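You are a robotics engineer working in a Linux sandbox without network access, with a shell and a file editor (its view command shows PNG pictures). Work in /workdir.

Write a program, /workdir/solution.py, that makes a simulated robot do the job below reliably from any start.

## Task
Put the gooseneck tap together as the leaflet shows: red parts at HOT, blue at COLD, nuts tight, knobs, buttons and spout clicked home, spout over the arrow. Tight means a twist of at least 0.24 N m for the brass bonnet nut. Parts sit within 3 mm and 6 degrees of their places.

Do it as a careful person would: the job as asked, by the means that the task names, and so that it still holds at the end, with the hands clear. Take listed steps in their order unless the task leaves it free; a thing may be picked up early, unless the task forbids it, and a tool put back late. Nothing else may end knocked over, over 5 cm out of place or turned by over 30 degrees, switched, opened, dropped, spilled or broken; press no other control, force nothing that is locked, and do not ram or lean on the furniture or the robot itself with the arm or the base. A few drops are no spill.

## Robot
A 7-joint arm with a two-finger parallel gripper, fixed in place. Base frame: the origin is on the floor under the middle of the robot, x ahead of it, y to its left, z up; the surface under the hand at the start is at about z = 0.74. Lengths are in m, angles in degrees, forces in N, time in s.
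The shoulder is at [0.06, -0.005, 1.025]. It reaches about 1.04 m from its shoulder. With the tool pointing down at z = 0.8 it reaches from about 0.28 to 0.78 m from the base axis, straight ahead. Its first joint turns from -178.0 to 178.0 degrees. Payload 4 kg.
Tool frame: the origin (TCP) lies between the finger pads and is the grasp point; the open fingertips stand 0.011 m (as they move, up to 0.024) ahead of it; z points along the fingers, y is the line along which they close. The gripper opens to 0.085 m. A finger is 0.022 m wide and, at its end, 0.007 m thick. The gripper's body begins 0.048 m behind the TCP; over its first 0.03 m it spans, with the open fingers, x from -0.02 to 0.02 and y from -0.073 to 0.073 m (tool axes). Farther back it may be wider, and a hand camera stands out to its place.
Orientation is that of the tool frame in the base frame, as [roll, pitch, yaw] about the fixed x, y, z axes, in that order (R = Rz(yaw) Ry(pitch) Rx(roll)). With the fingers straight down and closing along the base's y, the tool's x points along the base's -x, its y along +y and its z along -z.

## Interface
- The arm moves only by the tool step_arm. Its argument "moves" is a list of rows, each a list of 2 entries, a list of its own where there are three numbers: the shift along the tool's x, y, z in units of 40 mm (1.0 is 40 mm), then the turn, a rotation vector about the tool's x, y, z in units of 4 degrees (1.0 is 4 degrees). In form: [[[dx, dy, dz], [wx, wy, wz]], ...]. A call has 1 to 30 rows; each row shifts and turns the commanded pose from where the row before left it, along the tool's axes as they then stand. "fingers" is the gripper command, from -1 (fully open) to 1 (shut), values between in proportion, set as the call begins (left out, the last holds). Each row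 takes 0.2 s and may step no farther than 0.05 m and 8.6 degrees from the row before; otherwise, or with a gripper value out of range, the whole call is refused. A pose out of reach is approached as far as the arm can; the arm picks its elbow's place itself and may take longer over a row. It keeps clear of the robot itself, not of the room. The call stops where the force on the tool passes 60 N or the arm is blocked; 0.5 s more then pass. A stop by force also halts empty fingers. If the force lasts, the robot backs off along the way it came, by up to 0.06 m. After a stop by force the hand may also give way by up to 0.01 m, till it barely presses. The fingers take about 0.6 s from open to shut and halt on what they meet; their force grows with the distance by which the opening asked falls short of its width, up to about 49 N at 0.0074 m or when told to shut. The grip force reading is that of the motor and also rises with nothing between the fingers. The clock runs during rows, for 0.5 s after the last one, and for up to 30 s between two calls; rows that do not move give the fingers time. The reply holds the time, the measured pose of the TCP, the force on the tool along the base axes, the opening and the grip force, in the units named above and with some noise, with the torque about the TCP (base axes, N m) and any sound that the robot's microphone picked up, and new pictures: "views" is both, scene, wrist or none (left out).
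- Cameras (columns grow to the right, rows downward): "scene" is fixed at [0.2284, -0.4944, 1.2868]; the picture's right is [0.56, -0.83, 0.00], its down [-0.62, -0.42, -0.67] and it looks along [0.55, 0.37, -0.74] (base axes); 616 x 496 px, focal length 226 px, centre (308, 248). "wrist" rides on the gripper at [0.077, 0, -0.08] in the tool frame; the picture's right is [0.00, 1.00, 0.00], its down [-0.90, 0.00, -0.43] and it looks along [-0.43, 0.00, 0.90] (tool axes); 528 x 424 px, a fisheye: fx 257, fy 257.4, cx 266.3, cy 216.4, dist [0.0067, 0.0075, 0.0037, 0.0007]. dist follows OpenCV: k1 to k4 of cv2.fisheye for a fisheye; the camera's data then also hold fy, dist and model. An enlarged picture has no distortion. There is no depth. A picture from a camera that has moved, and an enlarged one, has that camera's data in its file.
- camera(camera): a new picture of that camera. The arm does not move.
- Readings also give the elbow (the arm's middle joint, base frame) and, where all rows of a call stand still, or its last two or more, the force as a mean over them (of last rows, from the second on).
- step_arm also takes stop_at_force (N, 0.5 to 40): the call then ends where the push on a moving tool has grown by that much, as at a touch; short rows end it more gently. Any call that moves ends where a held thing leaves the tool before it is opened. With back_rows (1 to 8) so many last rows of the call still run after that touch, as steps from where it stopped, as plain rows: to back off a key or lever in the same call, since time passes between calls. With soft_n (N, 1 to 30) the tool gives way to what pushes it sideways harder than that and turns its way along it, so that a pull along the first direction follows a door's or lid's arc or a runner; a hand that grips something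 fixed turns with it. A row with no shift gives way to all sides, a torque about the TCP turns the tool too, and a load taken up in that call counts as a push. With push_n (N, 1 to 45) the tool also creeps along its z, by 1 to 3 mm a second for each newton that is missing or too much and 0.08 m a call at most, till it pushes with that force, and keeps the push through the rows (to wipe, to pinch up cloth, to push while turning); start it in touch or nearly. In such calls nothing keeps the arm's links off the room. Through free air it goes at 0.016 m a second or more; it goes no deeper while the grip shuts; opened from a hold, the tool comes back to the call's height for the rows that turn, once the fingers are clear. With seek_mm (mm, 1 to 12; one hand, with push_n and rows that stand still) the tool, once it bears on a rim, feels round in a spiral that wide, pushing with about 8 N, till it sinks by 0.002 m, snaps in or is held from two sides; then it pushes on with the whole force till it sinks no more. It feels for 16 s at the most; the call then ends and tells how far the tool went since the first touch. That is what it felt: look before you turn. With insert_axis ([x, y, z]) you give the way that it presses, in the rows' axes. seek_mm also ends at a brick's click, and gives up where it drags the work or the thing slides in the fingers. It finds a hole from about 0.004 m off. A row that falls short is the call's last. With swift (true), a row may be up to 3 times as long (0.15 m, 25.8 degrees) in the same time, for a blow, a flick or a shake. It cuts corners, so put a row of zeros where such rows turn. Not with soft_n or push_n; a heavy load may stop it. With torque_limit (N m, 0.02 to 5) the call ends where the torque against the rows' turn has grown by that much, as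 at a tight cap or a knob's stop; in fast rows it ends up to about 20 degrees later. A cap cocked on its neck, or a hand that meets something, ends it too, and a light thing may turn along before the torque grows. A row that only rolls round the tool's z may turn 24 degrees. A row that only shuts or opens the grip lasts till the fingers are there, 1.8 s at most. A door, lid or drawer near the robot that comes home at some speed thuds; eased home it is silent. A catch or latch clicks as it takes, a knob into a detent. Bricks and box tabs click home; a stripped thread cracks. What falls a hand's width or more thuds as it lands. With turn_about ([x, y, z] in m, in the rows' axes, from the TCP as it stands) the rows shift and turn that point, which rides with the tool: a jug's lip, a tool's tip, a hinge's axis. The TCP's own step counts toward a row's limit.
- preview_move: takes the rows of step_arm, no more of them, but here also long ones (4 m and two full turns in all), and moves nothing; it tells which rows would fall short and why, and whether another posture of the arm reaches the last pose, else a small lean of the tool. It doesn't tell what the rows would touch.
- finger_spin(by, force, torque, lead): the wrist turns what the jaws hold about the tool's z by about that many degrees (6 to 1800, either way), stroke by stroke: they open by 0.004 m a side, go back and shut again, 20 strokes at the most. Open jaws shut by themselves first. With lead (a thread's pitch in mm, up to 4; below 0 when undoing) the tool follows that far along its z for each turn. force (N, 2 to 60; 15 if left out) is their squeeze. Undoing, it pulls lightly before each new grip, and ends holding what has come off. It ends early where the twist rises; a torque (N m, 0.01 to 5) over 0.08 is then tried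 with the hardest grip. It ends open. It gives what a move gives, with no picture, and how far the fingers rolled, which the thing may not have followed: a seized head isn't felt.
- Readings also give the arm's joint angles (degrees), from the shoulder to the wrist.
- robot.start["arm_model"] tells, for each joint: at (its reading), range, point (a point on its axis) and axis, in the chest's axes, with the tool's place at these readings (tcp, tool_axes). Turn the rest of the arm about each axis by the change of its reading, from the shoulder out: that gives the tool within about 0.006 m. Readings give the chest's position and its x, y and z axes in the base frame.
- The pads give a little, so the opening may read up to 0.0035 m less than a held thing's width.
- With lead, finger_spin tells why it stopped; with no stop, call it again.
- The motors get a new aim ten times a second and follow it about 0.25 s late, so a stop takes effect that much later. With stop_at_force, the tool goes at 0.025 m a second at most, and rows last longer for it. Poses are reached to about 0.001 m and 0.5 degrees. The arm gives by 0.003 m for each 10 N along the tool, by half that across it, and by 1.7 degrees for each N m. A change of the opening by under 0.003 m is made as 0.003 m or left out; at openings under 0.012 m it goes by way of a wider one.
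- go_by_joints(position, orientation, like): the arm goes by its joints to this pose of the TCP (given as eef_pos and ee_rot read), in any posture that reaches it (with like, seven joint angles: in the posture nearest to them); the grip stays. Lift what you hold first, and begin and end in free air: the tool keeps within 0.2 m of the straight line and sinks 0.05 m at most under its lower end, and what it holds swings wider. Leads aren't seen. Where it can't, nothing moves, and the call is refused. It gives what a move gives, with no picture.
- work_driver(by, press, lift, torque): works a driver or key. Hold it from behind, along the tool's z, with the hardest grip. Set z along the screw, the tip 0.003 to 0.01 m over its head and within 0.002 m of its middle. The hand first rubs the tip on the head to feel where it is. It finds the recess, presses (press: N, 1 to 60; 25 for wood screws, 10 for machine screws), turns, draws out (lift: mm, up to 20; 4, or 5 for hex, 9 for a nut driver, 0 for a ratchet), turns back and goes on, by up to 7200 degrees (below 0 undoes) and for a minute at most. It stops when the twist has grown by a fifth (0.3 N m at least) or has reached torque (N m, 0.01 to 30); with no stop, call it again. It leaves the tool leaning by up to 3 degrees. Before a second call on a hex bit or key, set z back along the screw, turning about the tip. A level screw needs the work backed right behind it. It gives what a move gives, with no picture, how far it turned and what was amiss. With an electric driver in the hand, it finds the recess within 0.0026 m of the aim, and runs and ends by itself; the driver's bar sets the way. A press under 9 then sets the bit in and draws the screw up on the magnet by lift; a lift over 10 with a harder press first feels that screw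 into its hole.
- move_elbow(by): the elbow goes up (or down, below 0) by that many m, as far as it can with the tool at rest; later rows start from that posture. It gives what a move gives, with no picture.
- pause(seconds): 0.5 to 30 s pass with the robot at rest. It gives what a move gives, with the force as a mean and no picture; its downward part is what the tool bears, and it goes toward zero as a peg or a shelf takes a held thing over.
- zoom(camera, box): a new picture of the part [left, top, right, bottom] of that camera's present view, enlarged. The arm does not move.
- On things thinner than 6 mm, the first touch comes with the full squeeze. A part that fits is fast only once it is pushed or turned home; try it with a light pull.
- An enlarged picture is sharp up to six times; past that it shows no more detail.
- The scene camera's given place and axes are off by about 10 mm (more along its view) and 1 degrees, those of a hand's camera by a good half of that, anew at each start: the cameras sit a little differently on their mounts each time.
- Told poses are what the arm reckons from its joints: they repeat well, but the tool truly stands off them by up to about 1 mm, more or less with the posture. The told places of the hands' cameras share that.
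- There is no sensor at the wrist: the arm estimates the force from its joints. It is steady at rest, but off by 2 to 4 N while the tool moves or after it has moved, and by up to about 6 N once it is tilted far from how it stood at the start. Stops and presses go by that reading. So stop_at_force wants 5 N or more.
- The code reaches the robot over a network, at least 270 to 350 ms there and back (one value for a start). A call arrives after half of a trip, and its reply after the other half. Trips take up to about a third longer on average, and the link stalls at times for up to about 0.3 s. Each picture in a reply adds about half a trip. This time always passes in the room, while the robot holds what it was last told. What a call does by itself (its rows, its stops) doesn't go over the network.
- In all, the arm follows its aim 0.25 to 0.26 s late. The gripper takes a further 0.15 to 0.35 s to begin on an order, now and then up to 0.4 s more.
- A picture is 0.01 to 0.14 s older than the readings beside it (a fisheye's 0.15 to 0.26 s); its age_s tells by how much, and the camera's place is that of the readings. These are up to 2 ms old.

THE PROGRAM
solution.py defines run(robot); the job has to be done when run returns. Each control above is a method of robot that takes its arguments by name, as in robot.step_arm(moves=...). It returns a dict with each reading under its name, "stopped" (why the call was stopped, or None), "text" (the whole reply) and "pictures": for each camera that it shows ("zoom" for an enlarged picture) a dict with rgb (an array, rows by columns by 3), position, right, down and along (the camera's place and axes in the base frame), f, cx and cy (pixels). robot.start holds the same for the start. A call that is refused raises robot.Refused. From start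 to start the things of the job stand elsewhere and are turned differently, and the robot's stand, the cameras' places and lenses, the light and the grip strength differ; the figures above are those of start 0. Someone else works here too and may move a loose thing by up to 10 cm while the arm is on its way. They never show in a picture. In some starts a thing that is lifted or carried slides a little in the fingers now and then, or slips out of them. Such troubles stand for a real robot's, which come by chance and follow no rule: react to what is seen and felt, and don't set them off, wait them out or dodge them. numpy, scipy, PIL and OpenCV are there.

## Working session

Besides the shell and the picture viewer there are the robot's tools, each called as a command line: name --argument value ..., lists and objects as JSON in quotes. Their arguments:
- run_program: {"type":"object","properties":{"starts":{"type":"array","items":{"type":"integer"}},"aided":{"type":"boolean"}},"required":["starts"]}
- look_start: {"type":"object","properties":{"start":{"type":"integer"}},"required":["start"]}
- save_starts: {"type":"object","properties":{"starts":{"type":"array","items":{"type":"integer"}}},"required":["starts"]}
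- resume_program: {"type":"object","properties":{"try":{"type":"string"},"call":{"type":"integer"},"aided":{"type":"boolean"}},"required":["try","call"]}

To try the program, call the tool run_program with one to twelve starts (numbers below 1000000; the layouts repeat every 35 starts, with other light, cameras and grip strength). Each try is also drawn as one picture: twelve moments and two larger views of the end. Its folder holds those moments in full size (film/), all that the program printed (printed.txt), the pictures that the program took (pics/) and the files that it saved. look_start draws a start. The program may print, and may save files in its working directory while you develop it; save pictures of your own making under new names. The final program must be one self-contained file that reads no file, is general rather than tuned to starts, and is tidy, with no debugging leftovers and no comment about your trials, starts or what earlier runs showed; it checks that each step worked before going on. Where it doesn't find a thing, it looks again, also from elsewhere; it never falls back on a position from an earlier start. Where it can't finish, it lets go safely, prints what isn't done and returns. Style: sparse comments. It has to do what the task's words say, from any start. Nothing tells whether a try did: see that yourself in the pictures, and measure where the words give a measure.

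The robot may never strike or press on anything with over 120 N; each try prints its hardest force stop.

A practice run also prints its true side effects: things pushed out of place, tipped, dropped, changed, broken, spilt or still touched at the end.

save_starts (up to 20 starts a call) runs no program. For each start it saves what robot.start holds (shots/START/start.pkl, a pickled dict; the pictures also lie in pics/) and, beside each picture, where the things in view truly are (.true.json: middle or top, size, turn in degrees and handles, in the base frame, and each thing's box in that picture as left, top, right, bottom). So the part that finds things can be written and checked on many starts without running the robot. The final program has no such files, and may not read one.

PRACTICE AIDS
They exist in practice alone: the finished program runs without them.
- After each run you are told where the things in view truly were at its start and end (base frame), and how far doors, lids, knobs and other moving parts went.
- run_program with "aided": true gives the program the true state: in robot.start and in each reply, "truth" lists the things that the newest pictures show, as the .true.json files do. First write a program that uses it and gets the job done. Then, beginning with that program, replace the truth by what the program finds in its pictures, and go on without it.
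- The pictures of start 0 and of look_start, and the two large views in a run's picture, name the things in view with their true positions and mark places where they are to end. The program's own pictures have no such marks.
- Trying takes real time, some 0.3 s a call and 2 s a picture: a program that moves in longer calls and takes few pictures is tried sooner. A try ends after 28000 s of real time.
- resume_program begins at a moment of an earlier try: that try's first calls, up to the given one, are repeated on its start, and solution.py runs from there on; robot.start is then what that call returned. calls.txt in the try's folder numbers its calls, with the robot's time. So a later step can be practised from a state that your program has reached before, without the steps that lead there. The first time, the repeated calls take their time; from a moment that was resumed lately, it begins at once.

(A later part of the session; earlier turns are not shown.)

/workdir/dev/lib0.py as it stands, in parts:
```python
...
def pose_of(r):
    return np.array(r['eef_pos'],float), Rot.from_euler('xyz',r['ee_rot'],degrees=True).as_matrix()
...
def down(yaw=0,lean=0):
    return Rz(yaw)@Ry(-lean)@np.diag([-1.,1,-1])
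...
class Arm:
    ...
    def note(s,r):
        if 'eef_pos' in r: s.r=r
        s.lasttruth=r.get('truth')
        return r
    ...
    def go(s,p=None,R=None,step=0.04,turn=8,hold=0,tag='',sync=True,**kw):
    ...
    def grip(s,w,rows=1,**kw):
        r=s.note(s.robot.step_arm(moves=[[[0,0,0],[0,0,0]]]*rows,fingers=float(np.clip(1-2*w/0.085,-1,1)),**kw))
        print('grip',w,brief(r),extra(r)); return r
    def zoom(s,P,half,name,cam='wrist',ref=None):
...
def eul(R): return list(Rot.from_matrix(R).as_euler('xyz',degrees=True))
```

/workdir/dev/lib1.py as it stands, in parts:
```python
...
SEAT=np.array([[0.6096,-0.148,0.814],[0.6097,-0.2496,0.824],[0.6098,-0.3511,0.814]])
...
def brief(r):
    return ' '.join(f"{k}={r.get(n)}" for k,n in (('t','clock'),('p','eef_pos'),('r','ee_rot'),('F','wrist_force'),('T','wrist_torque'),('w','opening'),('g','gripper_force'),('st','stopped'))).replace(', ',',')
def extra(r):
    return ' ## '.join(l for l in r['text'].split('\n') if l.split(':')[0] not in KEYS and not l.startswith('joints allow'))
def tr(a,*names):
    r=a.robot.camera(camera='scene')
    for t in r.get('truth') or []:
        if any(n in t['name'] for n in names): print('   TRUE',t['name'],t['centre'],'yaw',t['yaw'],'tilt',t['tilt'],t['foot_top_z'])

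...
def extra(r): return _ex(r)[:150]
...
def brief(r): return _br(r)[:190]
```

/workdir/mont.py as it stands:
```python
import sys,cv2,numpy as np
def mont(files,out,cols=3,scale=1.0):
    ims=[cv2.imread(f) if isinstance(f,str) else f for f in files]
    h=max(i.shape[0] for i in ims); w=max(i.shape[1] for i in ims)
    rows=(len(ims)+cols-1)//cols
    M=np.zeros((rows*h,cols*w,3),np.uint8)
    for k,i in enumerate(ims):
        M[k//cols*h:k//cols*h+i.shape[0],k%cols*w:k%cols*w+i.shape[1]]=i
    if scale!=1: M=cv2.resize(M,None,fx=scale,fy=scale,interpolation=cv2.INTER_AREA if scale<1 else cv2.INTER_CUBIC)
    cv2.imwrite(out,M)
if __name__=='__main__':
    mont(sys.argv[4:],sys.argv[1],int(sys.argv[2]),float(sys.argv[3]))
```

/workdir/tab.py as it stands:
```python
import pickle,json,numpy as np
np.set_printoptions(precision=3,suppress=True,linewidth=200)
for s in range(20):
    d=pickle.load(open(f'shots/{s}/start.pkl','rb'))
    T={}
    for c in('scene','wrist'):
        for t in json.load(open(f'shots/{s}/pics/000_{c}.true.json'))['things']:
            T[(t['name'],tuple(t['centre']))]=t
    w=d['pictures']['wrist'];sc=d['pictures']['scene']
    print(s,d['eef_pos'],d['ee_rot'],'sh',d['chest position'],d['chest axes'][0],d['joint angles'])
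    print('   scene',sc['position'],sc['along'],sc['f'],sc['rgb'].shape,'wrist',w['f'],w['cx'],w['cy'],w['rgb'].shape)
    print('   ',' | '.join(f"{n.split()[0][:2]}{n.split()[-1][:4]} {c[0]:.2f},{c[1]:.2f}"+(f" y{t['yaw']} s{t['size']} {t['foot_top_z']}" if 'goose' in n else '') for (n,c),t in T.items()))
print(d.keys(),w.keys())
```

```bash
cd /workdir && python3 mont.py tmp/a.png 3 0.8 runs/005_start0/sp2.png runs/005_start0/sp3.png runs/011_start0/sp4.png runs/013_start0/h0.png runs/013_start0/h2.png runs/013_start0/h5.png; cat runs/013_start0/printed.txt | cut -c1-260; python3 tab.py | grep -v scene | cut -c1-330
```

```text
grip 0.065 t=292.7 p=[0.6096,-0.2498,0.8149] r=[-179.8,-0.3,-0.1] F=[1.2,-0.6,3.0] T=[-0.08,0.32,-0.02] w=0.0655 g=0.0 st=None mean force: [1.29, -0.38, 3.06]
 go [ 0.6096 -0.2498  0.9349] -> t=294.4 p=[0.6103,-0.2492,0.9348] r=[-179.8,-0.3,-0.1] F=[0.3,-0.3,1.6] T=[0.03,0.16,0.22] w=0.0655 g=0.1 st=None mean force: [-0.16, -0.44, 1.88]
   TRUE chrome spout collar [0.611, -0.25, 0.806] yaw 82.0 tilt 0 [0.79, 0.822]
 go [ 0.56 -0.35  1.  ] -> t=297.3 p=[0.5607,-0.3495,0.9995] r=[179.5,-27.7,0.4] F=[0.3,0.1,0.7] T=[0.18,-0.07,0.06] w=0.0514 g=0.0 st=None 
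 go [ 0.6081 -0.55    0.9652] -> t=300.5 p=[0.6091,-0.5498,0.9656] r=[-180.0,-27.9,0.2] F=[0.9,-0.2,0.2] T=[0.13,-0.05,-0.1] w=0.0514 g=0.2 st=None mean force: [-0.16, 0.61, 0.58]
 go [ 0.6363 -0.55    0.9122] -> t=302.4 p=[0.6371,-0.5492,0.9128] r=[-180.0,-27.9,0.2] F=[-0.4,0.3,-0.5] T=[0.0,0.08,-0.08] w=0.0514 g=0.1 st=None mean force: [0.23, 0.23, 0.16]
grip 0 t=304.3 p=[0.6371,-0.5492,0.913] r=[-179.9,-27.9,0.2] F=[0.4,0.3,-0.7] T=[-0.04,0.03,-0.08] w=0.0185 g=47.9 st=None mean force: [-0.18, 0.4, -0.62]
   TRUE gooseneck spout [0.667, -0.55, 0.835] yaw -90.0 tilt 1 [0.743, 0.927]
 go [ 0.6363 -0.55    0.9522] -> t=306.9 p=[0.6369,-0.5493,0.9521] r=[-179.9,-27.8,0.2] F=[1.0,1.1,-1.0] T=[-0.28,0.23,-0.25] w=0.0185 g=49.1 st=None mean force: [0.98, 0.72, -1.28]
   TRUE gooseneck spout [0.666, -0.55, 0.875] yaw -90.0 tilt 1 [0.783, 0.967]
 go [ 0.5763 -0.45    1.0022] -> t=310.4 p=[0.5768,-0.4493,1.0024] r=[-179.9,-27.8,0.2] F=[1.0,-0.7,0.8] T=[0.06,0.35,0.12] w=0.0185 g=48.8 st=None mean force: [0.79, 0.46, 0.36]
 go [ 0.5265 -0.2496  1.0072] -> t=312.9 p=[0.5271,-0.2496,1.0073] r=[-179.9,-27.8,0.2] F=[-0.8,-1.1,-1.3] T=[0.27,0.02,-0.08] w=0.0185 g=49.0 st=None mean force: [-0.88, -0.48, -0.79]
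   TRUE gooseneck spout [0.554, -0.25, 0.928] yaw -90.0 tilt 1 [0.836, 1.019]
 go [ 0.5265 -0.2496  0.9972] -> t=314.7 p=[0.5269,-0.2492,0.9977] r=[-180.0,-27.8,0.2] F=[1.5,0.9,-1.4] T=[-0.05,0.29,-0.14] w=0.0185 g=49.0 st=None mean force: [1.27, 0.67, -1.45]
 go [ 0.5265 -0.2496  0.9572] -> t=317.6 p=[0.5267,-0.2494,0.9926] r=[-180.0,-27.9,0.2] F=[0.0,1.1,-0.2] T=[-0.14,0.07,-0.16] w=0.0185 g=48.5 st=stopped in row 6: the force on the tool changed by as much as was asked; the c stopped in row 6: the force on the t
   TRUE gooseneck spout [0.553, -0.25, 0.913] yaw -90.0 tilt 1 [0.822, 1.005]
push 10 t=321.3 p=[0.5291,-0.25,0.9922] r=[-180.0,-28.2,0.3] F=[-2.2,0.5,7.9] T=[0.08,0.17,0.06] w=0.0185 g=48.7 st=None mean force: [-1.89, 0.65, 6.89]
   TRUE gooseneck spout [0.556, -0.25, 0.913] yaw -90.0 tilt 1 [0.822, 1.004]
push 20 t=324.6 p=[0.5388,-0.2503,0.9693] r=[-180.0,-27.9,0.2] F=[-14.0,2.0,11.9] T=[0.21,0.11,-0.01] w=0.0185 g=48.8 st=None mean force: [-7.41, 0.92, 6.26]
   TRUE gooseneck spout [0.562, -0.25, 0.889] yaw -90.0 tilt 3 [0.795, 0.983]
push 30 t=327.8 p=[0.5381,-0.2519,0.9685] r=[179.7,-28.2,0.3] F=[-21.4,3.1,20.0] T=[0.13,0.03,-0.03] w=0.0185 g=48.5 st=None mean force: [-20.68, 3.08, 20.09]
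   TRUE gooseneck spout [0.562, -0.251, 0.889] yaw -89.0 tilt 3 [0.795, 0.983]
push 40 t=331.1 p=[0.5489,-0.2519,0.9564] r=[179.3,-28.9,0.4] F=[-16.8,2.9,23.8] T=[-0.17,-0.14,-0.15] w=0.0196 g=46.9 st=None mean force: [-21.56, 2.35, 25.05]
   TRUE gooseneck spout [0.562, -0.25, 0.889] yaw -90.0 tilt 3 [0.795, 0.982]
push 45 t=334.4 p=[0.5538,-0.2537,0.9412] r=[179.1,-28.6,0.4] F=[-29.5,2.1,32.1] T=[0.02,-0.27,0.06] w=0.0155 g=42.0 st=None mean force: [-25.28, 3.18, 27.52]
   TRUE gooseneck spout [0.562, -0.252, 0.888] yaw -89.0 tilt 3 [0.795, 0.982]
0 [0.45, -0.0948, 1.0986] [180.0, -0.1, -180.0] sh [0.0, 0.0001, 1.025] [1.0, 0.0004, 0.0] [-0.4, 12.1, 17.4, 83.4, -3.5, 85.1, -162.3]
    recart 0.47,0.11 | blcart 0.82,0.07 | chcoll 0.74,-0.24 | brnut 0.57,0.18 | brnut 0.61,0.08 | whknob 0.59,-0.48 | whknob 0.43,-0.61 | rebutt 0.55,0.06 | blbutt 0.51,-0.01 | gospou 0.67,-0.55 y-90.0 s[0.036, 0.139, 0.181] [0.743, 0.927]
1 [0.4413, 0.1297, 1.0509] [-180.0, 0.0, -179.9] sh [0.0001, 0.0, 1.0248] [1.0, 0.0004, 0.0] [-24.2, 24.2, -62.9, 88.9, 21.7, 80.2, 139.7]
    recart 0.76,0.04 | blcart 0.77,0.29 | chcoll 0.71,-0.08 | brnut 0.56,0.14 | brnut 0.69,0.03 | whknob 0.41,-0.19 | whknob 0.60,-0.50 | rebutt 0.51,0.26 | blbutt 0.47,0.08 | gospou 0.67,-0.40 y-90.0 s[0.036, 0.139, 0.181] [0.743, 0.927]
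2 [0.3788, 0.2609, 1.1208] [179.9, -0.1, 179.9] sh [-0.0, 0.0, 1.0248] [1.0, 0.0, 0.0] [37.3, 13.5, -2.4, 77.2, 0.5, 89.3, 140.3]
    recart 0.74,0.12 | blcart 0.46,0.25 | chcoll 0.68,0.04 | brnut 0.81,0.30 | brnut 0.47,0.18 | whknob 0.42,-0.23 | whknob 0.45,-0.39 | rebutt 0.62,0.25 | blbutt 0.56,0.23 | gospou 0.67,-0.35 y-90.0 s[0.036, 0.139, 0.181] [0.743, 0.927]
3 [0.4575, -0.0477, 1.1205] [179.9, 0.1, -180.0] sh [0.0001, -0.0, 1.0248] [1.0, 0.0004, 0.0] [13.8, 12.0, 27.2, 80.3, -5.5, 89.0, -167.1]
    recart 0.71,0.20 | blcart 0.80,0.16 | chcoll 0.76,0.04 | brnut 0.53,0.44 | brnut 0.56,0.35 | whknob 0.44,-0.15 | whknob 0.63,-0.30 | rebutt 0.48,0.41 | blbutt 0.44,0.20 | gospou 0.67,-0.15 y-90.0 s[0.036, 0.139, 0.181] [0.743, 0.927]
4 [0.5077, -0.1945, 1.032] [180.0, 0.1, 180.0] sh [0.0001, -0.0001, 1.025] [1.0, -0.0002, 0.0] [0.8, 28.2, 40.5, 77.4, -18.2, 80.8, -140.9]
    recart 0.63,0.01 | blcart 0.68,-0.41 | chcoll 0.37,-0.54 | brnut 0.73,-0.24 | brnut 0.68,-0.20 | whknob 0.26,-0.37 | whknob 0.19,-0.53 | rebutt 0.74,-0.15 | blbutt 0.64,-0.07 | gospou 0.36,-0.65 y-135.0 s[0.036, 0.139, 0.181] [0.743, 0.927]
5 [0.4272, -0.1696, 1.0979] [180.0, 0.0, -180.0] sh [-0.0001, 0.0001, 1.025] [1.0, 0.0004, 0.0] [-0.3, 13.2, 32.3, 83.5, -7.0, 85.4, -147.5]
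    recart 0.84,0.21 | blcart 0.49,-0.06 | chcoll 0.44,-0.20 | brnut 0.65,0.31 | brnut 0.46,0.06 | whknob 0.32,-0.33 | whknob 0.53,-0.48 | rebutt 0.56,0.15 | blbutt 0.64,0.11 | gospou 0.67,-0.45 y-90.0 s[0.036, 0.139, 0.181] [0.743, 0.927]
6 [0.4324, -0.1233, 1.1108] [-180.0, 0.0, -180.0] sh [0.0, 0.0, 1.0249] [1.0, 0.0, 0.0] [7.7, 11.3, 33.2, 83.4, -6.1, 87.2, -154.7]
    recart 0.73,0.19 | blcart 0.32,0.25 | chcoll 0.75,-0.14 | brnut 0.54,0.35 | brnut 0.65,0.27 | whknob 0.51,-0.15 | whknob 0.56,-0.34 | rebutt 0.47,0.40 | blbutt 0.42,0.22 | gospou 0.67,-0.25 y-90.0 s[0.036, 0.139, 0.181] [0.743, 0.927]
7 [0.5428, 0.0279, 1.0161] [-180.0, 0.0, -179.9] sh [-0.0001, -0.0001, 1.0249] [1.0, 0.0004, 0.0] [-26.6, 34.3, -52.6, 78.2, 27.0, 80.4, 154.6]
    recart 0.55,0.56 | blcart 0.47,0.46 | chcoll 0.71,0.05 | brnut 0.44,0.36 | brnut 0.58,0.44 | whknob 0.58,-0.08 | whknob 0.49,-0.15 | rebutt 0.36,0.56 | blbutt 0.42,0.27 | gospou 0.67,-0.15 y-90.0 s[0.036, 0.139, 0.181] [0.743, 0.927] | leleaf 0.93,0.18
8 [0.2918, -0.3551, 1.0479] [179.9, -0.1, -179.9] sh [0.0001, 0.0001, 1.0247] [1.0, 0.0004, 0.0] [-56.8, 16.3, 0.3, 86.7, 0.0, 77.0, -122.8]
    recart 0.49,0.22 | blcart 0.79,-0.17 | chcoll 0.52,-0.24 | brnut 0.81,0.08 | brnut 0.56,0.09 | whknob 0.38,-0.29 | whknob 0.53,-0.46 | rebutt 0.51,0.17 | blbutt 0.47,0.08 | gospou 0.72,-0.40 y-90.0 s[0.036, 0.139, 0.181] [0.743, 0.927]
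9 [0.5034, -0.2038, 1.0383] [180.0, -0.1, 179.9] sh [-0.0, -0.0001, 1.0248] [1.0, 0.0004, 0.0] [-0.4, 28.2, 40.7, 76.4, -18.1, 82.0, -139.9]
    recart 0.62,0.49 | blcart 0.73,0.12 | chcoll 0.73,-0.04 | brnut 0.79,0.43 | brnut 0.60,0.39 | whknob 0.47,-0.01 | whknob 0.56,-0.05 | rebutt 0.46,0.40 | blbutt 0.55,0.39 | gospou 0.67,-0.15 y-90.0 s[0.036, 0.139, 0.181] [0.743, 0.927]
10 [0.4553, -0.2957, 1.0599] [-180.0, 0.1, -180.0] sh [0.0002, 0.0001, 1.0246] [1.0, 0.0004, 0.0] [-19.8, 26.6, 29.0, 71.8, -12.6, 84.6, -132.7]
    recart 0.56,0.31 | blcart 0.69,-0.05 | chcoll 0.63,-0.58 | brnut 0.52,0.13 | brnut 0.62,0.04 | whknob 0.47,-0.35 | whknob 0.50,-0.49 | rebutt 0.58,0.12 | blbutt 0.44,0.01 | gospou 0.67,-0.45 y-90.0 s[0.036, 0.139, 0.181] [0.743, 0.927]
11 [0.456, -0.1085, 1.0629] [-180.0, 0.0, -179.9] sh [0.0001, 0.0001, 1.0248] [1.0, 0.0004, 0.0] [8.9, 14.9, 32.2, 87.9, -8.0, 79.5, -156.0]
    recart 0.68,0.42 | blcart 0.51,0.03 | chcoll 0.48,-0.10 | brnut 0.58,0.24 | brnut 0.64,0.23 | whknob 0.34,-0.16 | whknob 0.48,-0.47 | rebutt 0.42,0.31 | blbutt 0.48,0.13 | gospou 0.67,-0.35 y-90.0 s[0.036, 0.139, 0.181] [0.743, 0.927]
12 [0.4187, 0.1907, 1.0233] [-180.0, 0.1, -179.7] sh [0.0001, 0.0001, 1.0248] [1.0, 0.0004, 0.0] [-0.9, 18.9, -38.9, 92.6, 12.4, 72.8, 140.0]
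    recart 0.74,-0.04 | blcart 0.50,-0.05 | chcoll 0.43,-0.18 | brnut 0.63,0.14 | brnut 0.53,0.07 | whknob 0.42,-0.41 | whknob 0.41,-0.50 | rebutt 0.34,0.03 | blbutt 0.42,-0.11 | gospou 0.67,-0.50 y-90.0 s[0.036, 0.139, 0.181] [0.743, 0.927]
13 [0.4668, 0.0442, 1.0424] [-180.0, 0.0, -179.9] sh [0.0, 0.0001, 1.0248] [1.0, 0.0004, 0.0] [-34.9, 24.9, -60.8, 88.9, 22.0, 79.1, 152.3]
    recart 0.60,0.17 | blcart 0.72,0.09 | chcoll 0.45,-0.39 | brnut 0.62,0.28 | brnut 0.48,0.06 | whknob 0.63,-0.32 | whknob 0.61,-0.51 | rebutt 0.41,0.18 | blbutt 0.53,0.14 | gospou 0.67,-0.40 y-90.0 s[0.036, 0.139, 0.181] [0.743, 0.927]
14 [0.4427, 0.1243, 1.0242] [180.0, 0.0, 180.0] sh [0.0, 0.0001, 1.0249] [1.0, 0.0004, 0.0] [-24.3, 25.2, -61.7, 92.6, 22.8, 75.9, 139.3]
    recart 0.47,-0.06 | blcart 0.85,0.01 | chcoll 0.76,-0.07 | brnut 0.56,0.23 | brnut 0.63,0.12 | whknob 0.38,-0.20 | whknob 0.43,-0.30 | rebutt 0.63,0.29 | blbutt 0.57,0.17 | gospou 0.72,-0.40 y-90.0 s[0.036, 0.139, 0.181] [0.743, 0.927]
15 [0.4006, -0.2256, 1.0918] [-180.0, 0.0, -179.9] sh [-0.0, -0.0, 1.0249] [1.0, 0.0004, 0.0] [-9.0, 14.0, 32.7, 83.8, -7.5, 84.5, -138.3]
    recart 0.35,0.27 | blcart 0.46,0.12 | chcoll 0.76,-0.11 | brnut 0.58,0.32 | brnut 0.58,0.26 | whknob 0.37,-0.16 | whknob 0.45,-0.13 | rebutt 0.52,0.31 | blbutt 0.54,0.15 | gospou 0.67,-0.35 y-90.0 s[0.036, 0.139, 0.181] [0.743, 0.927]
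16 [0.437, -0.143, 1.0922] [-179.9, 0.1, -180.0] sh [-0.0, 0.0001, 1.025] [1.0, 0.0004, 0.0] [-1.8, 12.6, 24.8, 84.5, -5.2, 83.9, -153.4]
    recart 0.61,0.16 | blcart 0.72,-0.10 | chcoll 0.54,-0.38 | brnut 0.59,0.24 | brnut 0.50,0.02 | whknob 0.44,-0.24 | whknob 0.34,-0.30 | rebutt 0.37,0.14 | blbutt 0.44,0.07 | gospou 0.67,-0.45 y-90.0 s[0.036, 0.139, 0.181] [0.743, 0.927]
17 [0.2276, 0.3859, 1.1081] [179.9, 0.0, -180.0] sh [-0.0001, 0.0001, 1.0248] [1.0, 0.0, 0.0] [69.5, 14.6, 4.4, 78.1, -1.1, 87.3, 114.8]
    recart 0.52,0.14 | blcart 0.83,0.43 | chcoll 0.75,0.14 | brnut 0.51,0.47 | brnut 0.53,0.35 | whknob 0.41,0.07 | whknob 0.44,-0.15 | rebutt 0.38,0.37 | blbutt 0.42,0.26 | gospou 0.67,-0.15 y-90.0 s[0.036, 0.139, 0.181] [0.743, 0.927]
18 [0.3994, 0.2512, 1.0996] [180.0, 0.0, 180.0] sh [-0.0001, 0.0001, 1.0247] [1.0, 0.0, 0.0] [29.8, 15.3, -9.0, 78.9, 2.4, 86.0, 141.4]
    recart 0.79,-0.07 | blcart 0.58,0.32 | chcoll 0.80,-0.23 | brnut 0.46,0.30 | brnut 0.60,0.15 | whknob 0.47,-0.30 | whknob 0.65,-0.32 | rebutt 0.36,0.09 | blbutt 0.49,0.10 | gospou 0.67,-0.40 y-90.0 s[0.036, 0.139, 0.181] [0.743, 0.927]
19 [0.4594, -0.0053, 1.0291] [-180.0, -0.1, 179.9] sh [-0.0, -0.0, 1.0246] [1.0, 0.0, 0.0] [-45.3, 26.4, -66.0, 92.3, 24.6, 77.6, 156.0]
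    recart 0.37,0.56 | blcart 0.40,0.75 | chcoll 0.55,0.20 | brnut 0.36,0.63 | brnut 0.44,0.37 | whknob 0.70,0.15 | whknob 0.67,0.00 | blbutt 0.24,0.49 | gospou 0.86,0.22 y-45.0 s[0.036, 0.139, 0.181] [0.743, 0.927]
dict_keys(['stopped', 'text', 'clock', 'eef_pos', 'ee_rot', 'wrist_force', 'wrist_torque', 'opening', 'gripper_force', 'joint angles', 'elbow', 'chest position', 'chest axes', 'pictures', 'arm_model']) dict_keys(['position', 'right', 'down', 'along', 'f', 'cx', 'cy', 'fy', 'dist', 'model', 'age_s', 'rgb'])
```

View /workdir/tmp/a.png

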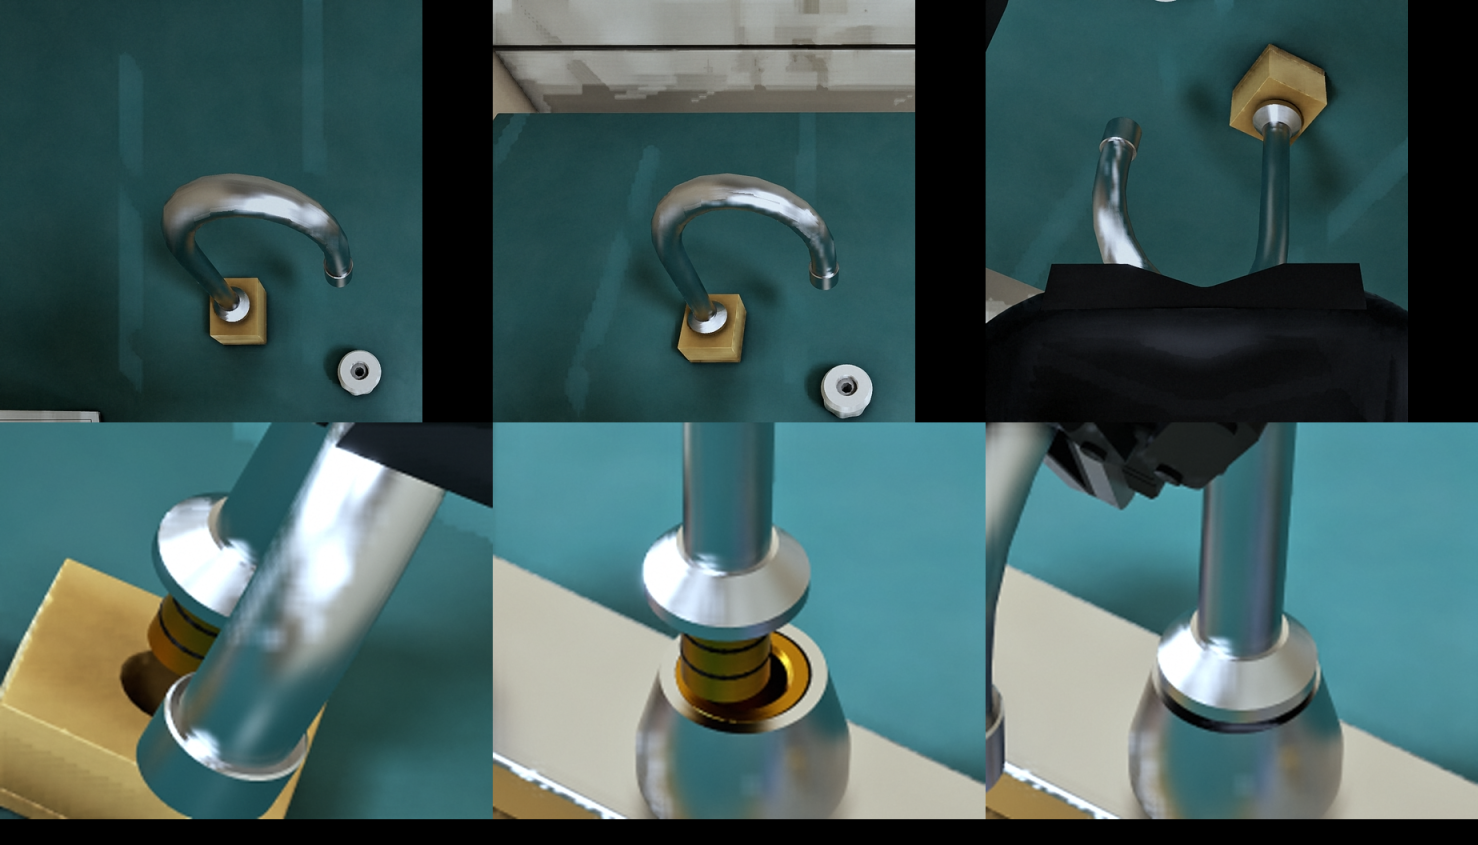

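```bash
cd /workdir && cat > dev/e9.py <<'E'
def run(robot):
    robot.start.update(robot.pause(seconds=0.5)); robot.start['pictures']=robot.camera(camera='scene')['pictures']
    a=Arm(robot); S=SEAT[1]
    a.grip(0.065); a.go(a.p+[0,0,0.12],hold=2); a.p,a.R=pose_of(a.r)
    R=down(-70,47)
    P=np.array([0.55,-0.33,1.0])
    r=a.note(robot.go_by_joints(position=list(P),orientation=eul(R),like=[15,30,0,80,0,60,-130])); print(r['joint angles'])
    a.p,a.R=P,R
    G=np.array([0.7185,-0.55,0.835])
    a.go(G-R[:,2]*0.08,R,hold=2,views='both',fingers=0.0); print(a.r['joint angles'])
    a.zoom([0.72,-0.55,0.78],0.05,'h0')
    a.go(G,hold=2,stop_at_force=8); a.grip(0); tr(a,'goose')
    a.zoom([0.72,-0.55,0.78],0.04,'h1')
    a.zoom([0.68,-0.50,0.88],0.12,'s1','scene')
    a.go(G+[0,0,0.04],step=0.01,hold=2); tr(a,'goose')
    a.zoom([0.72,-0.55,0.81],0.04,'h2')
    D=np.array([S[0]-0.7195,S[1]+0.55,0.824-0.743+0.004])
    a.go(G+[0,0,0.14]); a.go(G+D+[0,0,0.055]); print(a.r['joint angles'])
    a.go(G+D+[0,0,0.004],hold=2,views='both'); tr(a,'goose')
    a.zoom(S+[0,0,0.015],0.04,'h3'); a.zoom(S+[0,0,0.02],0.04,'s3','scene')
    a.go(a.p-[0,0,0.045],step=0.002,stop_at_force=7,hold=2); tr(a,'goose')
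    a.zoom(S+[0,0,0.005],0.04,'h4'); a.zoom(S+[0,0.03,0.06],0.13,'s4','scene')
    ax=list(R.T@[0,0,-1])
    for f in (10,15,20,25,30):
        r=a.note(robot.step_arm(moves=[Z]*8,push_n=f,insert_axis=ax)); print('push',f,brief(r),extra(r)); tr(a,'goose')
        if 'snap' in r['text']: break
    a.zoom(S+[0,0,0.005],0.04,'h5')
E
cat dev/lib0.py dev/vis.py dev/lib1.py dev/e9.py > solution.py
```

```text
(no output)
```

resume_program --try "010_start0" --call 114 --aided true

```text
start 0: the program ran to its end; ended at 345 s after 36 calls; force stops 0; side effects: nf spout is still touched; picture: runs/014_start0/film.png
truly, at the start (base frame, m): red cartridge middle [0.474, 0.106, 0.766], turned 160.0 degrees; blue cartridge middle [0.816, 0.075, 0.766], turned -67.0 degrees; chrome spout collar middle [0.739, -0.243, 0.756], turned 83.0 degrees; brass bonnet nut middle [0.57, 0.182, 0.748], turned -159.0 degrees; brass bonnet nut middle [0.611, 0.084, 0.748], turned 141.0 degrees; white tap knob middle [0.59, -0.483, 0.755], turned -81.0 degrees; white tap knob middle [0.433, -0.608, 0.755], turned 152.0 degrees; red index button middle [0.546, 0.055, 0.747], turned 90.0 degrees; blue index button middle [0.51, -0.015, 0.747], turned -134.0 degrees; gooseneck spout middle [0.667, -0.55, 0.835], turned -90.0 degrees
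truly, at the end (base frame, m): chrome spout collar middle [0.611, -0.25, 0.806], turned 82.0 degrees; brass bonnet nut middle [0.57, 0.182, 0.748], turned -159.0 degrees; white tap knob middle [0.61, -0.148, 0.835], turned 163.0 degrees; white tap knob middle [0.433, -0.608, 0.755], turned 152.0 degrees; red index button middle [0.61, -0.148, 0.852], turned 90.0 degrees; blue index button middle [0.51, -0.015, 0.747], turned -134.0 degrees; gooseneck spout middle [0.558, -0.252, 0.885], turned -88.0 degrees; leaflet middle [0.961, -0.226, 0.873], turned -85.0 degrees
0.7185 -0.55    0.875 ] -> t=315.3 p=[0.7184,-0.5497,0.875] r=[179.7,46.9,109.9] F=[1.4,1.3,0.1] T=[0.07,0.33,-0.44] w=0.0189 g=49.4 st=None mean force: [1.26, 1.19, -0.3]
   TRUE gooseneck spout [0.666, -0.55, 0.876] yaw -90.0 tilt 1 [0.785, 0.967]
 go [ 0.7185 -0.55    0.975 ] -> t=317.6 p=[0.7185,-0.5504,0.9729] r=[-179.8,46.7,110.2] F=[0.8,0.5,-1.1] T=[0.07,0.16,-0.37] w=0.0185 g=49.2 st=None 
 go [ 0.6087 -0.2496  0.975 ] -> t=320.1 p=[0.6087,-0.2498,0.9746] r=[-179.9,47.1,110.2] F=[1.5,-0.1,0.9] T=[0.3,0.34,-0.39] w=0.0185 g=48.6 st=None 
[-9.3, 32.8, -7.1, 95.7, -113.9, -51.6, -109.8]
 go [ 0.6087 -0.2496  0.924 ] -> t=321.7 p=[0.6088,-0.2497,0.9239] r=[-179.9,47.1,110.2] F=[0.7,-0.6,-1.0] T=[0.02,0.12,-0.33] w=0.0185 g=48.6 st=None mean force: [1.05, -0.51, -0.69]
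   TRUE gooseneck spout [0.556, -0.248, 0.921] yaw -87.0 tilt 3 [0.829, 1.013]
 go [ 0.6087 -0.2496  0.879 ] -> t=328.4 p=[0.6098,-0.2501,0.891] r=[179.9,47.0,110.0] F=[2.3,0.0,0.6] T=[0.21,0.11,-0.35] w=0.0185 g=48.2 st=stopped in row 21: the force on the tool changed by as much as was asked; the com stopped in row 21: the force on the tool changed by as much as was asked; the commanded pose now lies on the row's line, as far along as the tool got
   TRUE gooseneck spout [0.557, -0.249, 0.888] yaw -87.0 tilt 3 [0.795, 0.98]
push 10 t=332.2 p=[0.6096,-0.2502,0.8905] r=[179.6,47.0,109.8] F=[1.4,0.4,7.0] T=[0.13,0.09,-0.26] w=0.0185 g=48.8 st=None mean force: [1.54, 0.26, 6.7]
   TRUE gooseneck spout [0.556, -0.249, 0.887] yaw -87.0 tilt 3 [0.794, 0.979]
push 15 t=335.1 p=[0.6098,-0.2507,0.8879] r=[179.6,46.9,109.8] F=[1.0,0.5,13.8] T=[0.37,0.6,-0.34] w=0.0185 g=49.2 st=None mean force: [1.29, 0.31, 11.4]
   TRUE gooseneck spout [0.557, -0.249, 0.885] yaw -87.0 tilt 2 [0.792, 0.977]
push 20 t=337.9 p=[0.6098,-0.2508,0.8874] r=[179.4,47.0,109.6] F=[1.3,-0.5,18.5] T=[0.58,0.59,-0.34] w=0.0185 g=48.4 st=None mean force: [0.77, 0.16, 17.99]
   TRUE gooseneck spout [0.557, -0.249, 0.884] yaw -88.0 tilt 2 [0.792, 0.976]
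push 25 t=340.8 p=[0.6098,-0.2508,0.8874] r=[179.3,47.2,109.5] F=[0.0,0.3,23.0] T=[0.6,0.63,-0.34] w=0.0185 g=49.0 st=None mean force: [0.11, 0.15, 22.24]
   TRUE gooseneck spout [0.557, -0.249, 0.884] yaw -88.0 tilt 2 [0.792, 0.976]
push 30 t=343.6 p=[0.6117,-0.2534,0.8867] r=[179.7,47.4,109.6] F=[0.4,-0.1,28.8] T=[0.17,0.9,-0.53] w=0.0185 g=48.5 st=None mean force: [0.89, -0.17, 27.01] ## heard: snap
   TRUE gooseneck spout [0.558, -0.252, 0.885] yaw -88.0 tilt 0 [0.794, 0.975]
```

```bash
cd /workdir && D=runs/014_start0; head -20 $D/printed.txt | cut -c1-250; python3 mont.py tmp/a.png 4 0.75 $D/h0.png $D/h1.png $D/s1.png $D/h2.png $D/h3.png $D/s3.png $D/h4.png $D/s4.png $D/h5.png $(ls $D/pics/*wrist.png); cat $D/calls.txt | tail -40 | tr '\n' ';'
```

```text
grip 0.065 t=292.7 p=[0.6096,-0.2498,0.8149] r=[-179.8,-0.3,-0.1] F=[1.2,-0.6,3.0] T=[-0.08,0.32,-0.02] w=0.0655 g=0.0 st=None mean force: [1.29, -0.38, 3.06]
 go [ 0.6096 -0.2498  0.9349] -> t=294.4 p=[0.6103,-0.2492,0.9348] r=[-179.8,-0.3,-0.1] F=[0.3,-0.3,1.6] T=[0.03,0.16,0.22] w=0.0655 g=0.1 st=None mean force: [-0.16, -0.44, 1.88]
[-17.8, 25.5, -2.5, 102.5, -113.9, -41.4, -102.4]
 go [ 0.6985 -0.495   0.8896] -> t=305.1 p=[0.6985,-0.495,0.8891] r=[179.9,46.8,110.0] F=[0.8,1.2,0.4] T=[0.09,0.31,-0.34] w=0.0425 g=0.2 st=None mean force: [1.46, 1.05, 0.36]
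[-29.0, 57.3, -4.9, 61.9, -119.3, -39.0, -84.2]
 go [ 0.7185 -0.55    0.835 ] -> t=310.3 p=[0.7182,-0.5498,0.8351] r=[179.8,46.8,110.0] F=[2.1,1.3,2.7] T=[0.19,0.5,-0.46] w=0.0425 g=0.1 st=None mean force: [2.1, 0.96, 2.01]
grip 0 t=311.7 p=[0.7191,-0.5494,0.8347] r=[179.4,46.8,109.7] F=[4.7,1.1,0.4] T=[0.01,0.35,-0.58] w=0.0189 g=48.3 st=None mean force: [3.4, 0.95, 1.46]
   TRUE gooseneck spout [0.667, -0.549, 0.836] yaw -90.0 tilt 1 [0.744, 0.927]
 go [ 0.7185 -0.55    0.875 ] -> t=315.3 p=[0.7184,-0.5497,0.875] r=[179.7,46.9,109.9] F=[1.4,1.3,0.1] T=[0.07,0.33,-0.44] w=0.0189 g=49.4 st=None mean force: [1.26, 1.19, -0.3]
   TRUE gooseneck spout [0.666, -0.55, 0.876] yaw -90.0 tilt 1 [0.785, 0.967]
 go [ 0.7185 -0.55    0.975 ] -> t=317.6 p=[0.7185,-0.5504,0.9729] r=[-179.8,46.7,110.2] F=[0.8,0.5,-1.1] T=[0.07,0.16,-0.37] w=0.0185 g=49.2 st=None 
 go [ 0.6087 -0.2496  0.975 ] -> t=320.1 p=[0.6087,-0.2498,0.9746] r=[-179.9,47.1,110.2] F=[1.5,-0.1,0.9] T=[0.3,0.34,-0.39] w=0.0185 g=48.6 st=None 
[-9.3, 32.8, -7.1, 95.7, -113.9, -51.6, -109.8]
 go [ 0.6087 -0.2496  0.924 ] -> t=321.7 p=[0.6088,-0.2497,0.9239] r=[-179.9,47.1,110.2] F=[0.7,-0.6,-1.0] T=[0.02,0.12,-0.33] w=0.0185 g=48.6 st=None mean force: [1.05, -0.51, -0.69]
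   TRUE gooseneck spout [0.556, -0.248, 0.921] yaw -87.0 tilt 3 [0.829, 1.013]
 go [ 0.6087 -0.2496  0.879 ] -> t=328.4 p=[0.6098,-0.2501,0.891] r=[179.9,47.0,110.0] F=[2.3,0.0,0.6] T=[0.21,0.11,-0.35] w=0.0185 g=48.2 st=stopped in row 21: the force on the tool changed by as much as was asked; the com stopped in row 21: the for
   TRUE gooseneck spout [0.557, -0.249, 0.888] yaw -87.0 tilt 3 [0.795, 0.98]
push 10 t=332.2 p=[0.6096,-0.2502,0.8905] r=[179.6,47.0,109.8] F=[1.4,0.4,7.0] T=[0.13,0.09,-0.26] w=0.0185 g=48.8 st=None mean force: [1.54, 0.26, 6.7]
   TRUE gooseneck spout [0.556, -0.249, 0.887] yaw -87.0 tilt 3 [0.794, 0.979]
push 15 t=335.1 p=[0.6098,-0.2507,0.8879] r=[179.6,46.9,109.8] F=[1.0,0.5,13.8] T=[0.37,0.6,-0.34] w=0.0185 g=49.2 st=None mean force: [1.29, 0.31, 11.4]
111 283.5 s step_arm;112 288.6 s step_arm;113 288.9 s camera;114 289.3 s zoom;115 290.8 s pause;116 291.1 s camera;117 292.7 s step_arm;118 294.4 s step_arm;119 302.5 s go_by_joints;120 305.1 s step_arm;121 305.7 s zoom;122 310.3 s step_arm;123 311.7 s step_arm;124 312.0 s camera;125 312.4 s zoom;126 312.9 s zoom;127 315.3 s step_arm;128 315.6 s camera;129 316.0 s zoom;130 317.6 s step_arm;131 320.1 s step_arm;132 321.7 s step_arm;133 322.4 s camera;134 322.8 s zoom;135 323.3 s zoom;136 328.4 s step_arm;137 328.7 s camera;138 329.2 s zoom;139 329.6 s zoom;140 332.2 s step_arm;141 332.5 s camera;142 335.1 s step_arm;143 335.4 s camera;144 337.9 s step_arm;145 338.2 s camera;146 340.8 s step_arm;147 341.1 s camera;148 343.6 s step_arm;149 343.9 s camera;150 344.4 s zoom;
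```

View /workdir/tmp/a.png

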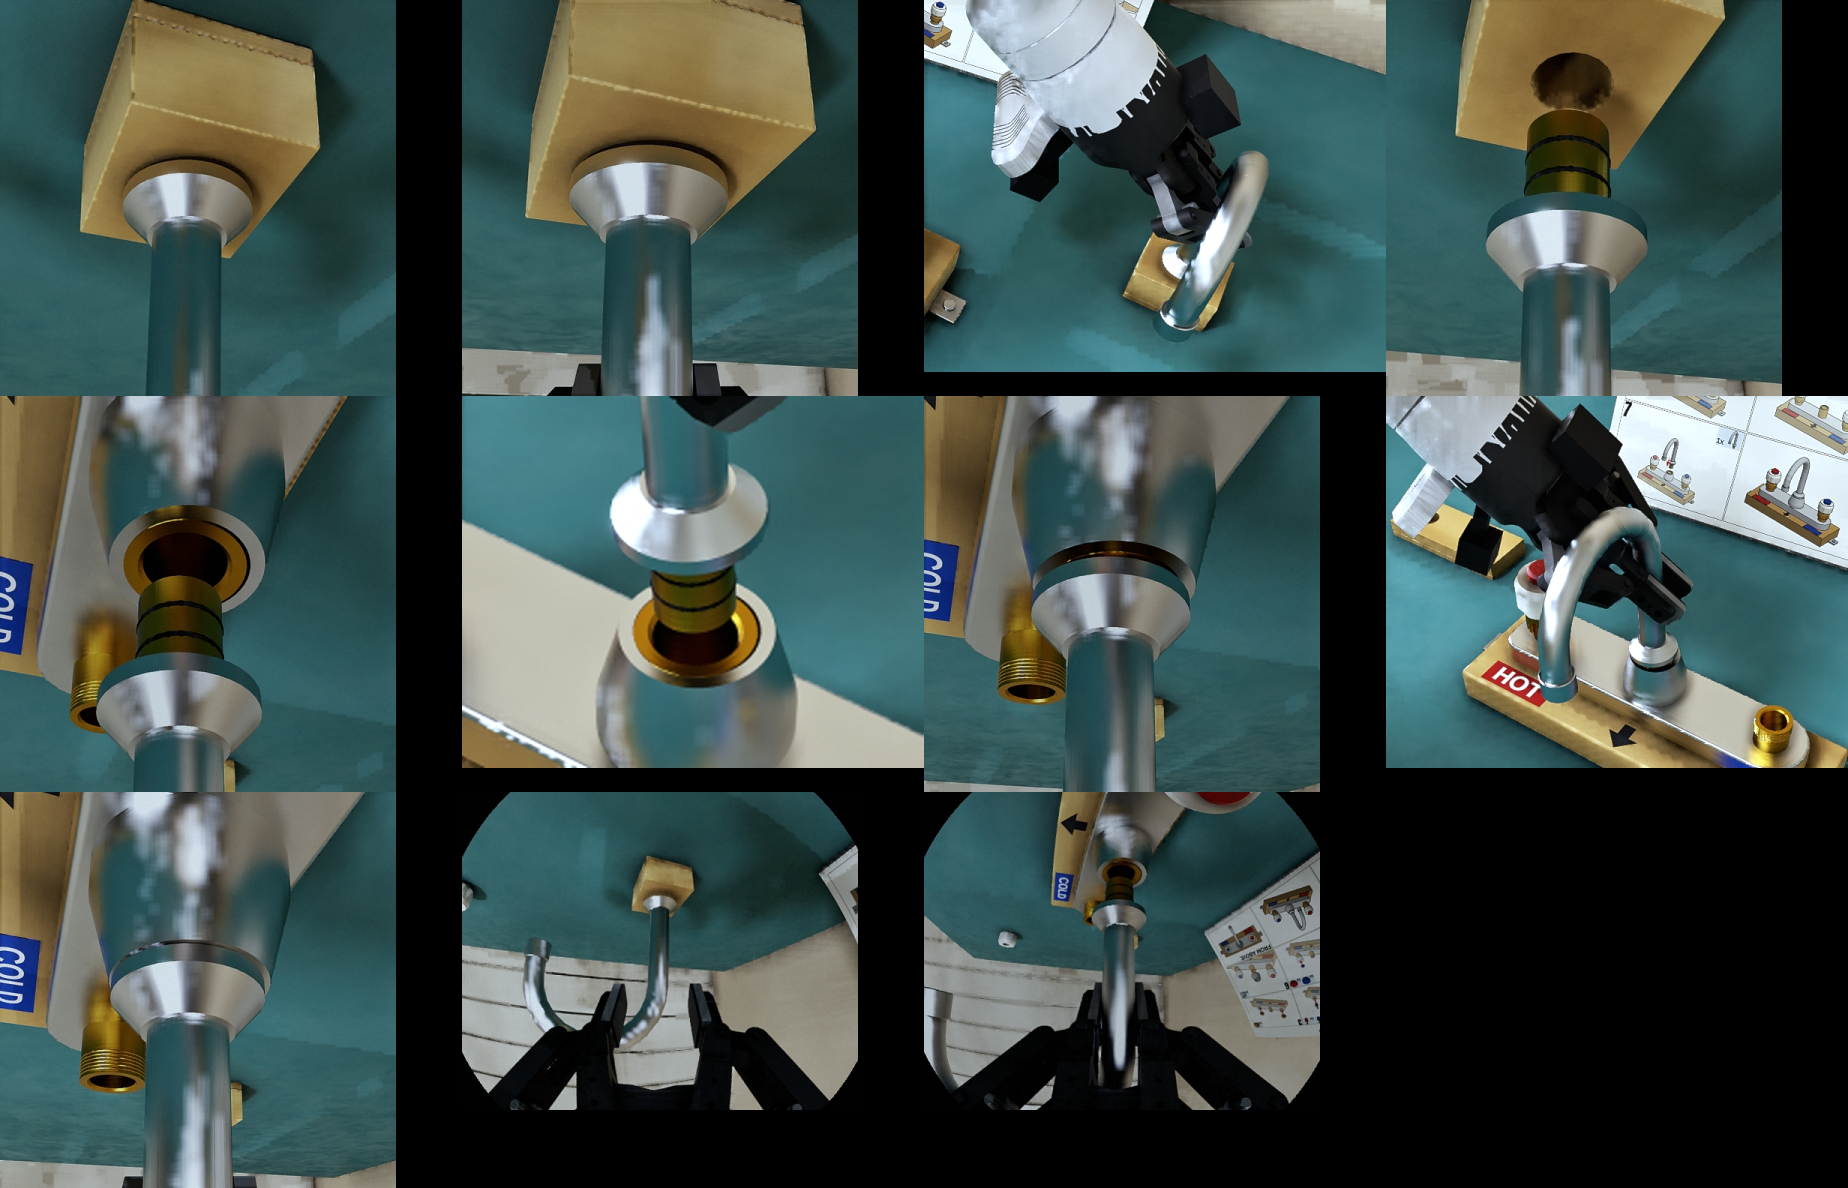

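```bash
cd /workdir && cat > dev/e10.py <<'E'
def run(robot):
    robot.start.update(robot.pause(seconds=0.5)); robot.start['pictures']=robot.camera(camera='scene')['pictures']
    a=Arm(robot); S=SEAT[1]
    a.grip(0.045); tr(a,'goose'); a.go(a.p-a.R[:,2]*0.07+[0,0,0.02]); a.go(a.p+[0,0,0.12]); tr(a,'goose')
    R=down(180); P=np.array([0.53,-0.22,1.03])
    r=a.note(robot.go_by_joints(position=list(P),orientation=eul(R),like=[15,30,0,80,0,60,0])); print(r['joint angles'])
    a.p,a.R=P,R
    a.go([S[0],S[1],1.0],hold=2,views='both')
    a.zoom(S+[0,0,0.01],0.04,'h0')
    a.go([S[0]+0.002,S[1],0.915],step=0.004,stop_at_force=6,hold=2,views='both'); tr(a,'goose')
    a.zoom(S+[0,0,0.12],0.08,'s1','scene')
    a.p,a.R=pose_of(a.r); a.go(a.p+[0,0,0.003])
    a.grip(0); tr(a,'goose')
    a.zoom(S+[0,0,0.01],0.04,'h1')
    for f in (15,25,30,35,45):
        r=a.note(robot.step_arm(moves=[Z]*8,push_n=f)); print('push',f,brief(r),extra(r)); tr(a,'goose')
        if 'snap' in r['text']: break
    a.zoom(S+[0,0,0.01],0.04,'h5'); a.zoom(S+[0,0,0.12],0.08,'s5','scene')
    r=a.note(robot.step_arm(moves=[Z]*8,push_n=45)); print('push',f,brief(r),extra(r)); tr(a,'goose')
    a.grip(0.06); a.p,a.R=pose_of(a.r); a.go(a.p+[0,0,0.049],step=0.05);  a.p,a.R=pose_of(a.r); a.go(a.p+[0,0,0.06]); tr(a,'goose')
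    a.go([S[0]-0.055,S[1]+0.004,1.0],down(180)); a.go([S[0]-0.055,S[1]+0.004,0.968],hold=2); a.grip(0); tr(a,'goose')
    a.go([S[0]-0.055,S[1]-0.01,0.968],step=0.003,hold=2); tr(a,'goose')
    a.grip(0.06); a.go(a.p+[0,0,0.06]); tr(a,'goose')
E
cat dev/lib0.py dev/vis.py dev/lib1.py dev/e10.py > solution.py
```

```text
(no output)
```

resume_program --try "014_start0" --call 136 --aided true

```text
start 0: the program ran to its end; ended at 389 s after 40 calls; force stops 0; side effects: none; picture: runs/015_start0/film.png
truly, at the start (base frame, m): red cartridge middle [0.474, 0.106, 0.766], turned 160.0 degrees; blue cartridge middle [0.816, 0.075, 0.766], turned -67.0 degrees; chrome spout collar middle [0.739, -0.243, 0.756], turned 83.0 degrees; brass bonnet nut middle [0.57, 0.182, 0.748], turned -159.0 degrees; brass bonnet nut middle [0.611, 0.084, 0.748], turned 141.0 degrees; white tap knob middle [0.59, -0.483, 0.755], turned -81.0 degrees; white tap knob middle [0.433, -0.608, 0.755], turned 152.0 degrees; red index button middle [0.546, 0.055, 0.747], turned 90.0 degrees; blue index button middle [0.51, -0.015, 0.747], turned -134.0 degrees; gooseneck spout middle [0.667, -0.55, 0.835], turned -90.0 degrees
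truly, at the end (base frame, m): blue cartridge middle [0.816, 0.075, 0.766], turned -67.0 degrees; chrome spout collar middle [0.611, -0.25, 0.806], turned 82.0 degrees; brass bonnet nut middle [0.57, 0.182, 0.748], turned -159.0 degrees; brass bonnet nut middle [0.61, -0.148, 0.81], turned 138.0 degrees; white tap knob middle [0.61, -0.148, 0.835], turned 163.0 degrees; white tap knob middle [0.433, -0.608, 0.755], turned 152.0 degrees; red index button middle [0.61, -0.148, 0.852], turned 90.0 degrees; blue index button middle [0.51, -0.015, 0.747], turned -134.0 degrees; gooseneck spout middle [0.558, -0.25, 0.885], turned -90.0 degrees; leaflet middle [0.961, -0.226, 0.873], turned -85.0 degrees
eneck spout [0.555, -0.25, 0.883] yaw -90.0 tilt 3 [0.79, 0.977]
push 25 t=365.0 p=[0.613,-0.25,0.9164] r=[-180.0,0.1,-0.1] F=[-2.3,0.8,24.0] T=[0.25,0.61,0.1] w=0.0189 g=48.9 st=None mean force: [-2.34, 0.23, 23.31]
   TRUE gooseneck spout [0.556, -0.25, 0.883] yaw -90.0 tilt 2 [0.791, 0.976]
push 30 t=367.9 p=[0.6159,-0.2497,0.9154] r=[179.8,-0.5,0.1] F=[-0.3,1.1,30.7] T=[0.21,0.65,0.17] w=0.0189 g=49.3 st=None mean force: [-0.65, 1.19, 28.9] ## heard: snap
   TRUE gooseneck spout [0.558, -0.25, 0.885] yaw -90.0 tilt 0 [0.794, 0.975]
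push 30 t=371.6 p=[0.6167,-0.2498,0.9027] r=[179.9,-1.1,0.0] F=[-1.6,0.8,37.4] T=[0.45,0.41,0.06] w=0.0189 g=48.8 st=None mean force: [-2.09, 2.76, 37.55]
   TRUE gooseneck spout [0.558, -0.25, 0.885] yaw -90.0 tilt 0 [0.794, 0.975]
grip 0.06 t=374.8 p=[0.6166,-0.2498,0.9023] r=[179.9,-1.0,0.0] F=[0.7,-1.1,2.7] T=[0.15,0.18,0.1] w=0.0603 g=0.0 st=None mean force: [0.8, -1.13, 2.67]
 go [ 0.6166 -0.2498  0.9513] -> t=375.8 p=[0.6134,-0.2501,0.9238] r=[-179.9,-0.1,0.0] F=[1.5,-0.5,2.3] T=[0.02,0.3,0.16] w=0.0603 g=0.0 st=None 
 go [ 0.6134 -0.2501  0.9838] -> t=377.0 p=[0.6129,-0.25,0.9834] r=[-179.9,0.1,0.0] F=[0.5,-1.0,-0.2] T=[0.07,-0.06,0.02] w=0.0603 g=0.1 st=None 
   TRUE gooseneck spout [0.558, -0.25, 0.885] yaw -90.0 tilt 0 [0.794, 0.975]
 go [ 0.5547 -0.2456  1.    ] -> t=378.7 p=[0.5543,-0.2445,0.9993] r=[-179.9,0.0,0.0] F=[0.0,-1.2,-0.4] T=[0.03,0.16,-0.01] w=0.0603 g=0.2 st=None 
 go [ 0.5547 -0.2456  0.968 ] -> t=380.1 p=[0.5543,-0.2453,0.9674] r=[-179.9,0.2,0.0] F=[1.9,-0.6,2.5] T=[-0.07,0.26,-0.06] w=0.0603 g=0.2 st=None mean force: [1.09, -0.71, 1.63]
grip 0 t=381.9 p=[0.5536,-0.2495,0.968] r=[179.8,0.1,-0.2] F=[-0.6,-7.1,-1.1] T=[-0.08,-0.25,0.05] w=0.0185 g=48.5 st=None mean force: [0.61, -4.39, 0.54]
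   TRUE gooseneck spout [0.558, -0.25, 0.885] yaw -90.0 tilt 0 [0.794, 0.975]
 go [ 0.5547 -0.2596  0.968 ] -> t=384.5 p=[0.5537,-0.2498,0.9679] r=[-179.6,0.2,0.1] F=[-6.9,12.2,0.7] T=[-0.22,-0.23,-0.14] w=0.0189 g=49.1 st=None mean force: [-7.23, 12.09, 0.63]
   TRUE gooseneck spout [0.558, -0.25, 0.885] yaw -90.0 tilt 0 [0.794, 0.975]
grip 0.06 t=387.0 p=[0.5542,-0.2498,0.9681] r=[-179.7,0.1,0.1] F=[-0.3,-0.3,-0.1] T=[0.03,-0.03,0.11] w=0.0599 g=0.1 st=None mean force: [-0.91, -0.09, -0.35]
 go [ 0.5547 -0.2596  1.028 ] -> t=388.3 p=[0.554,-0.2588,1.028] r=[179.9,-0.2,0.0] F=[0.8,-1.5,1.9] T=[0.16,0.13,-0.03] w=0.0599 g=0.0 st=None 
   TRUE gooseneck spout [0.558, -0.25, 0.885] yaw -90.0 tilt 0 [0.794, 0.975]
```

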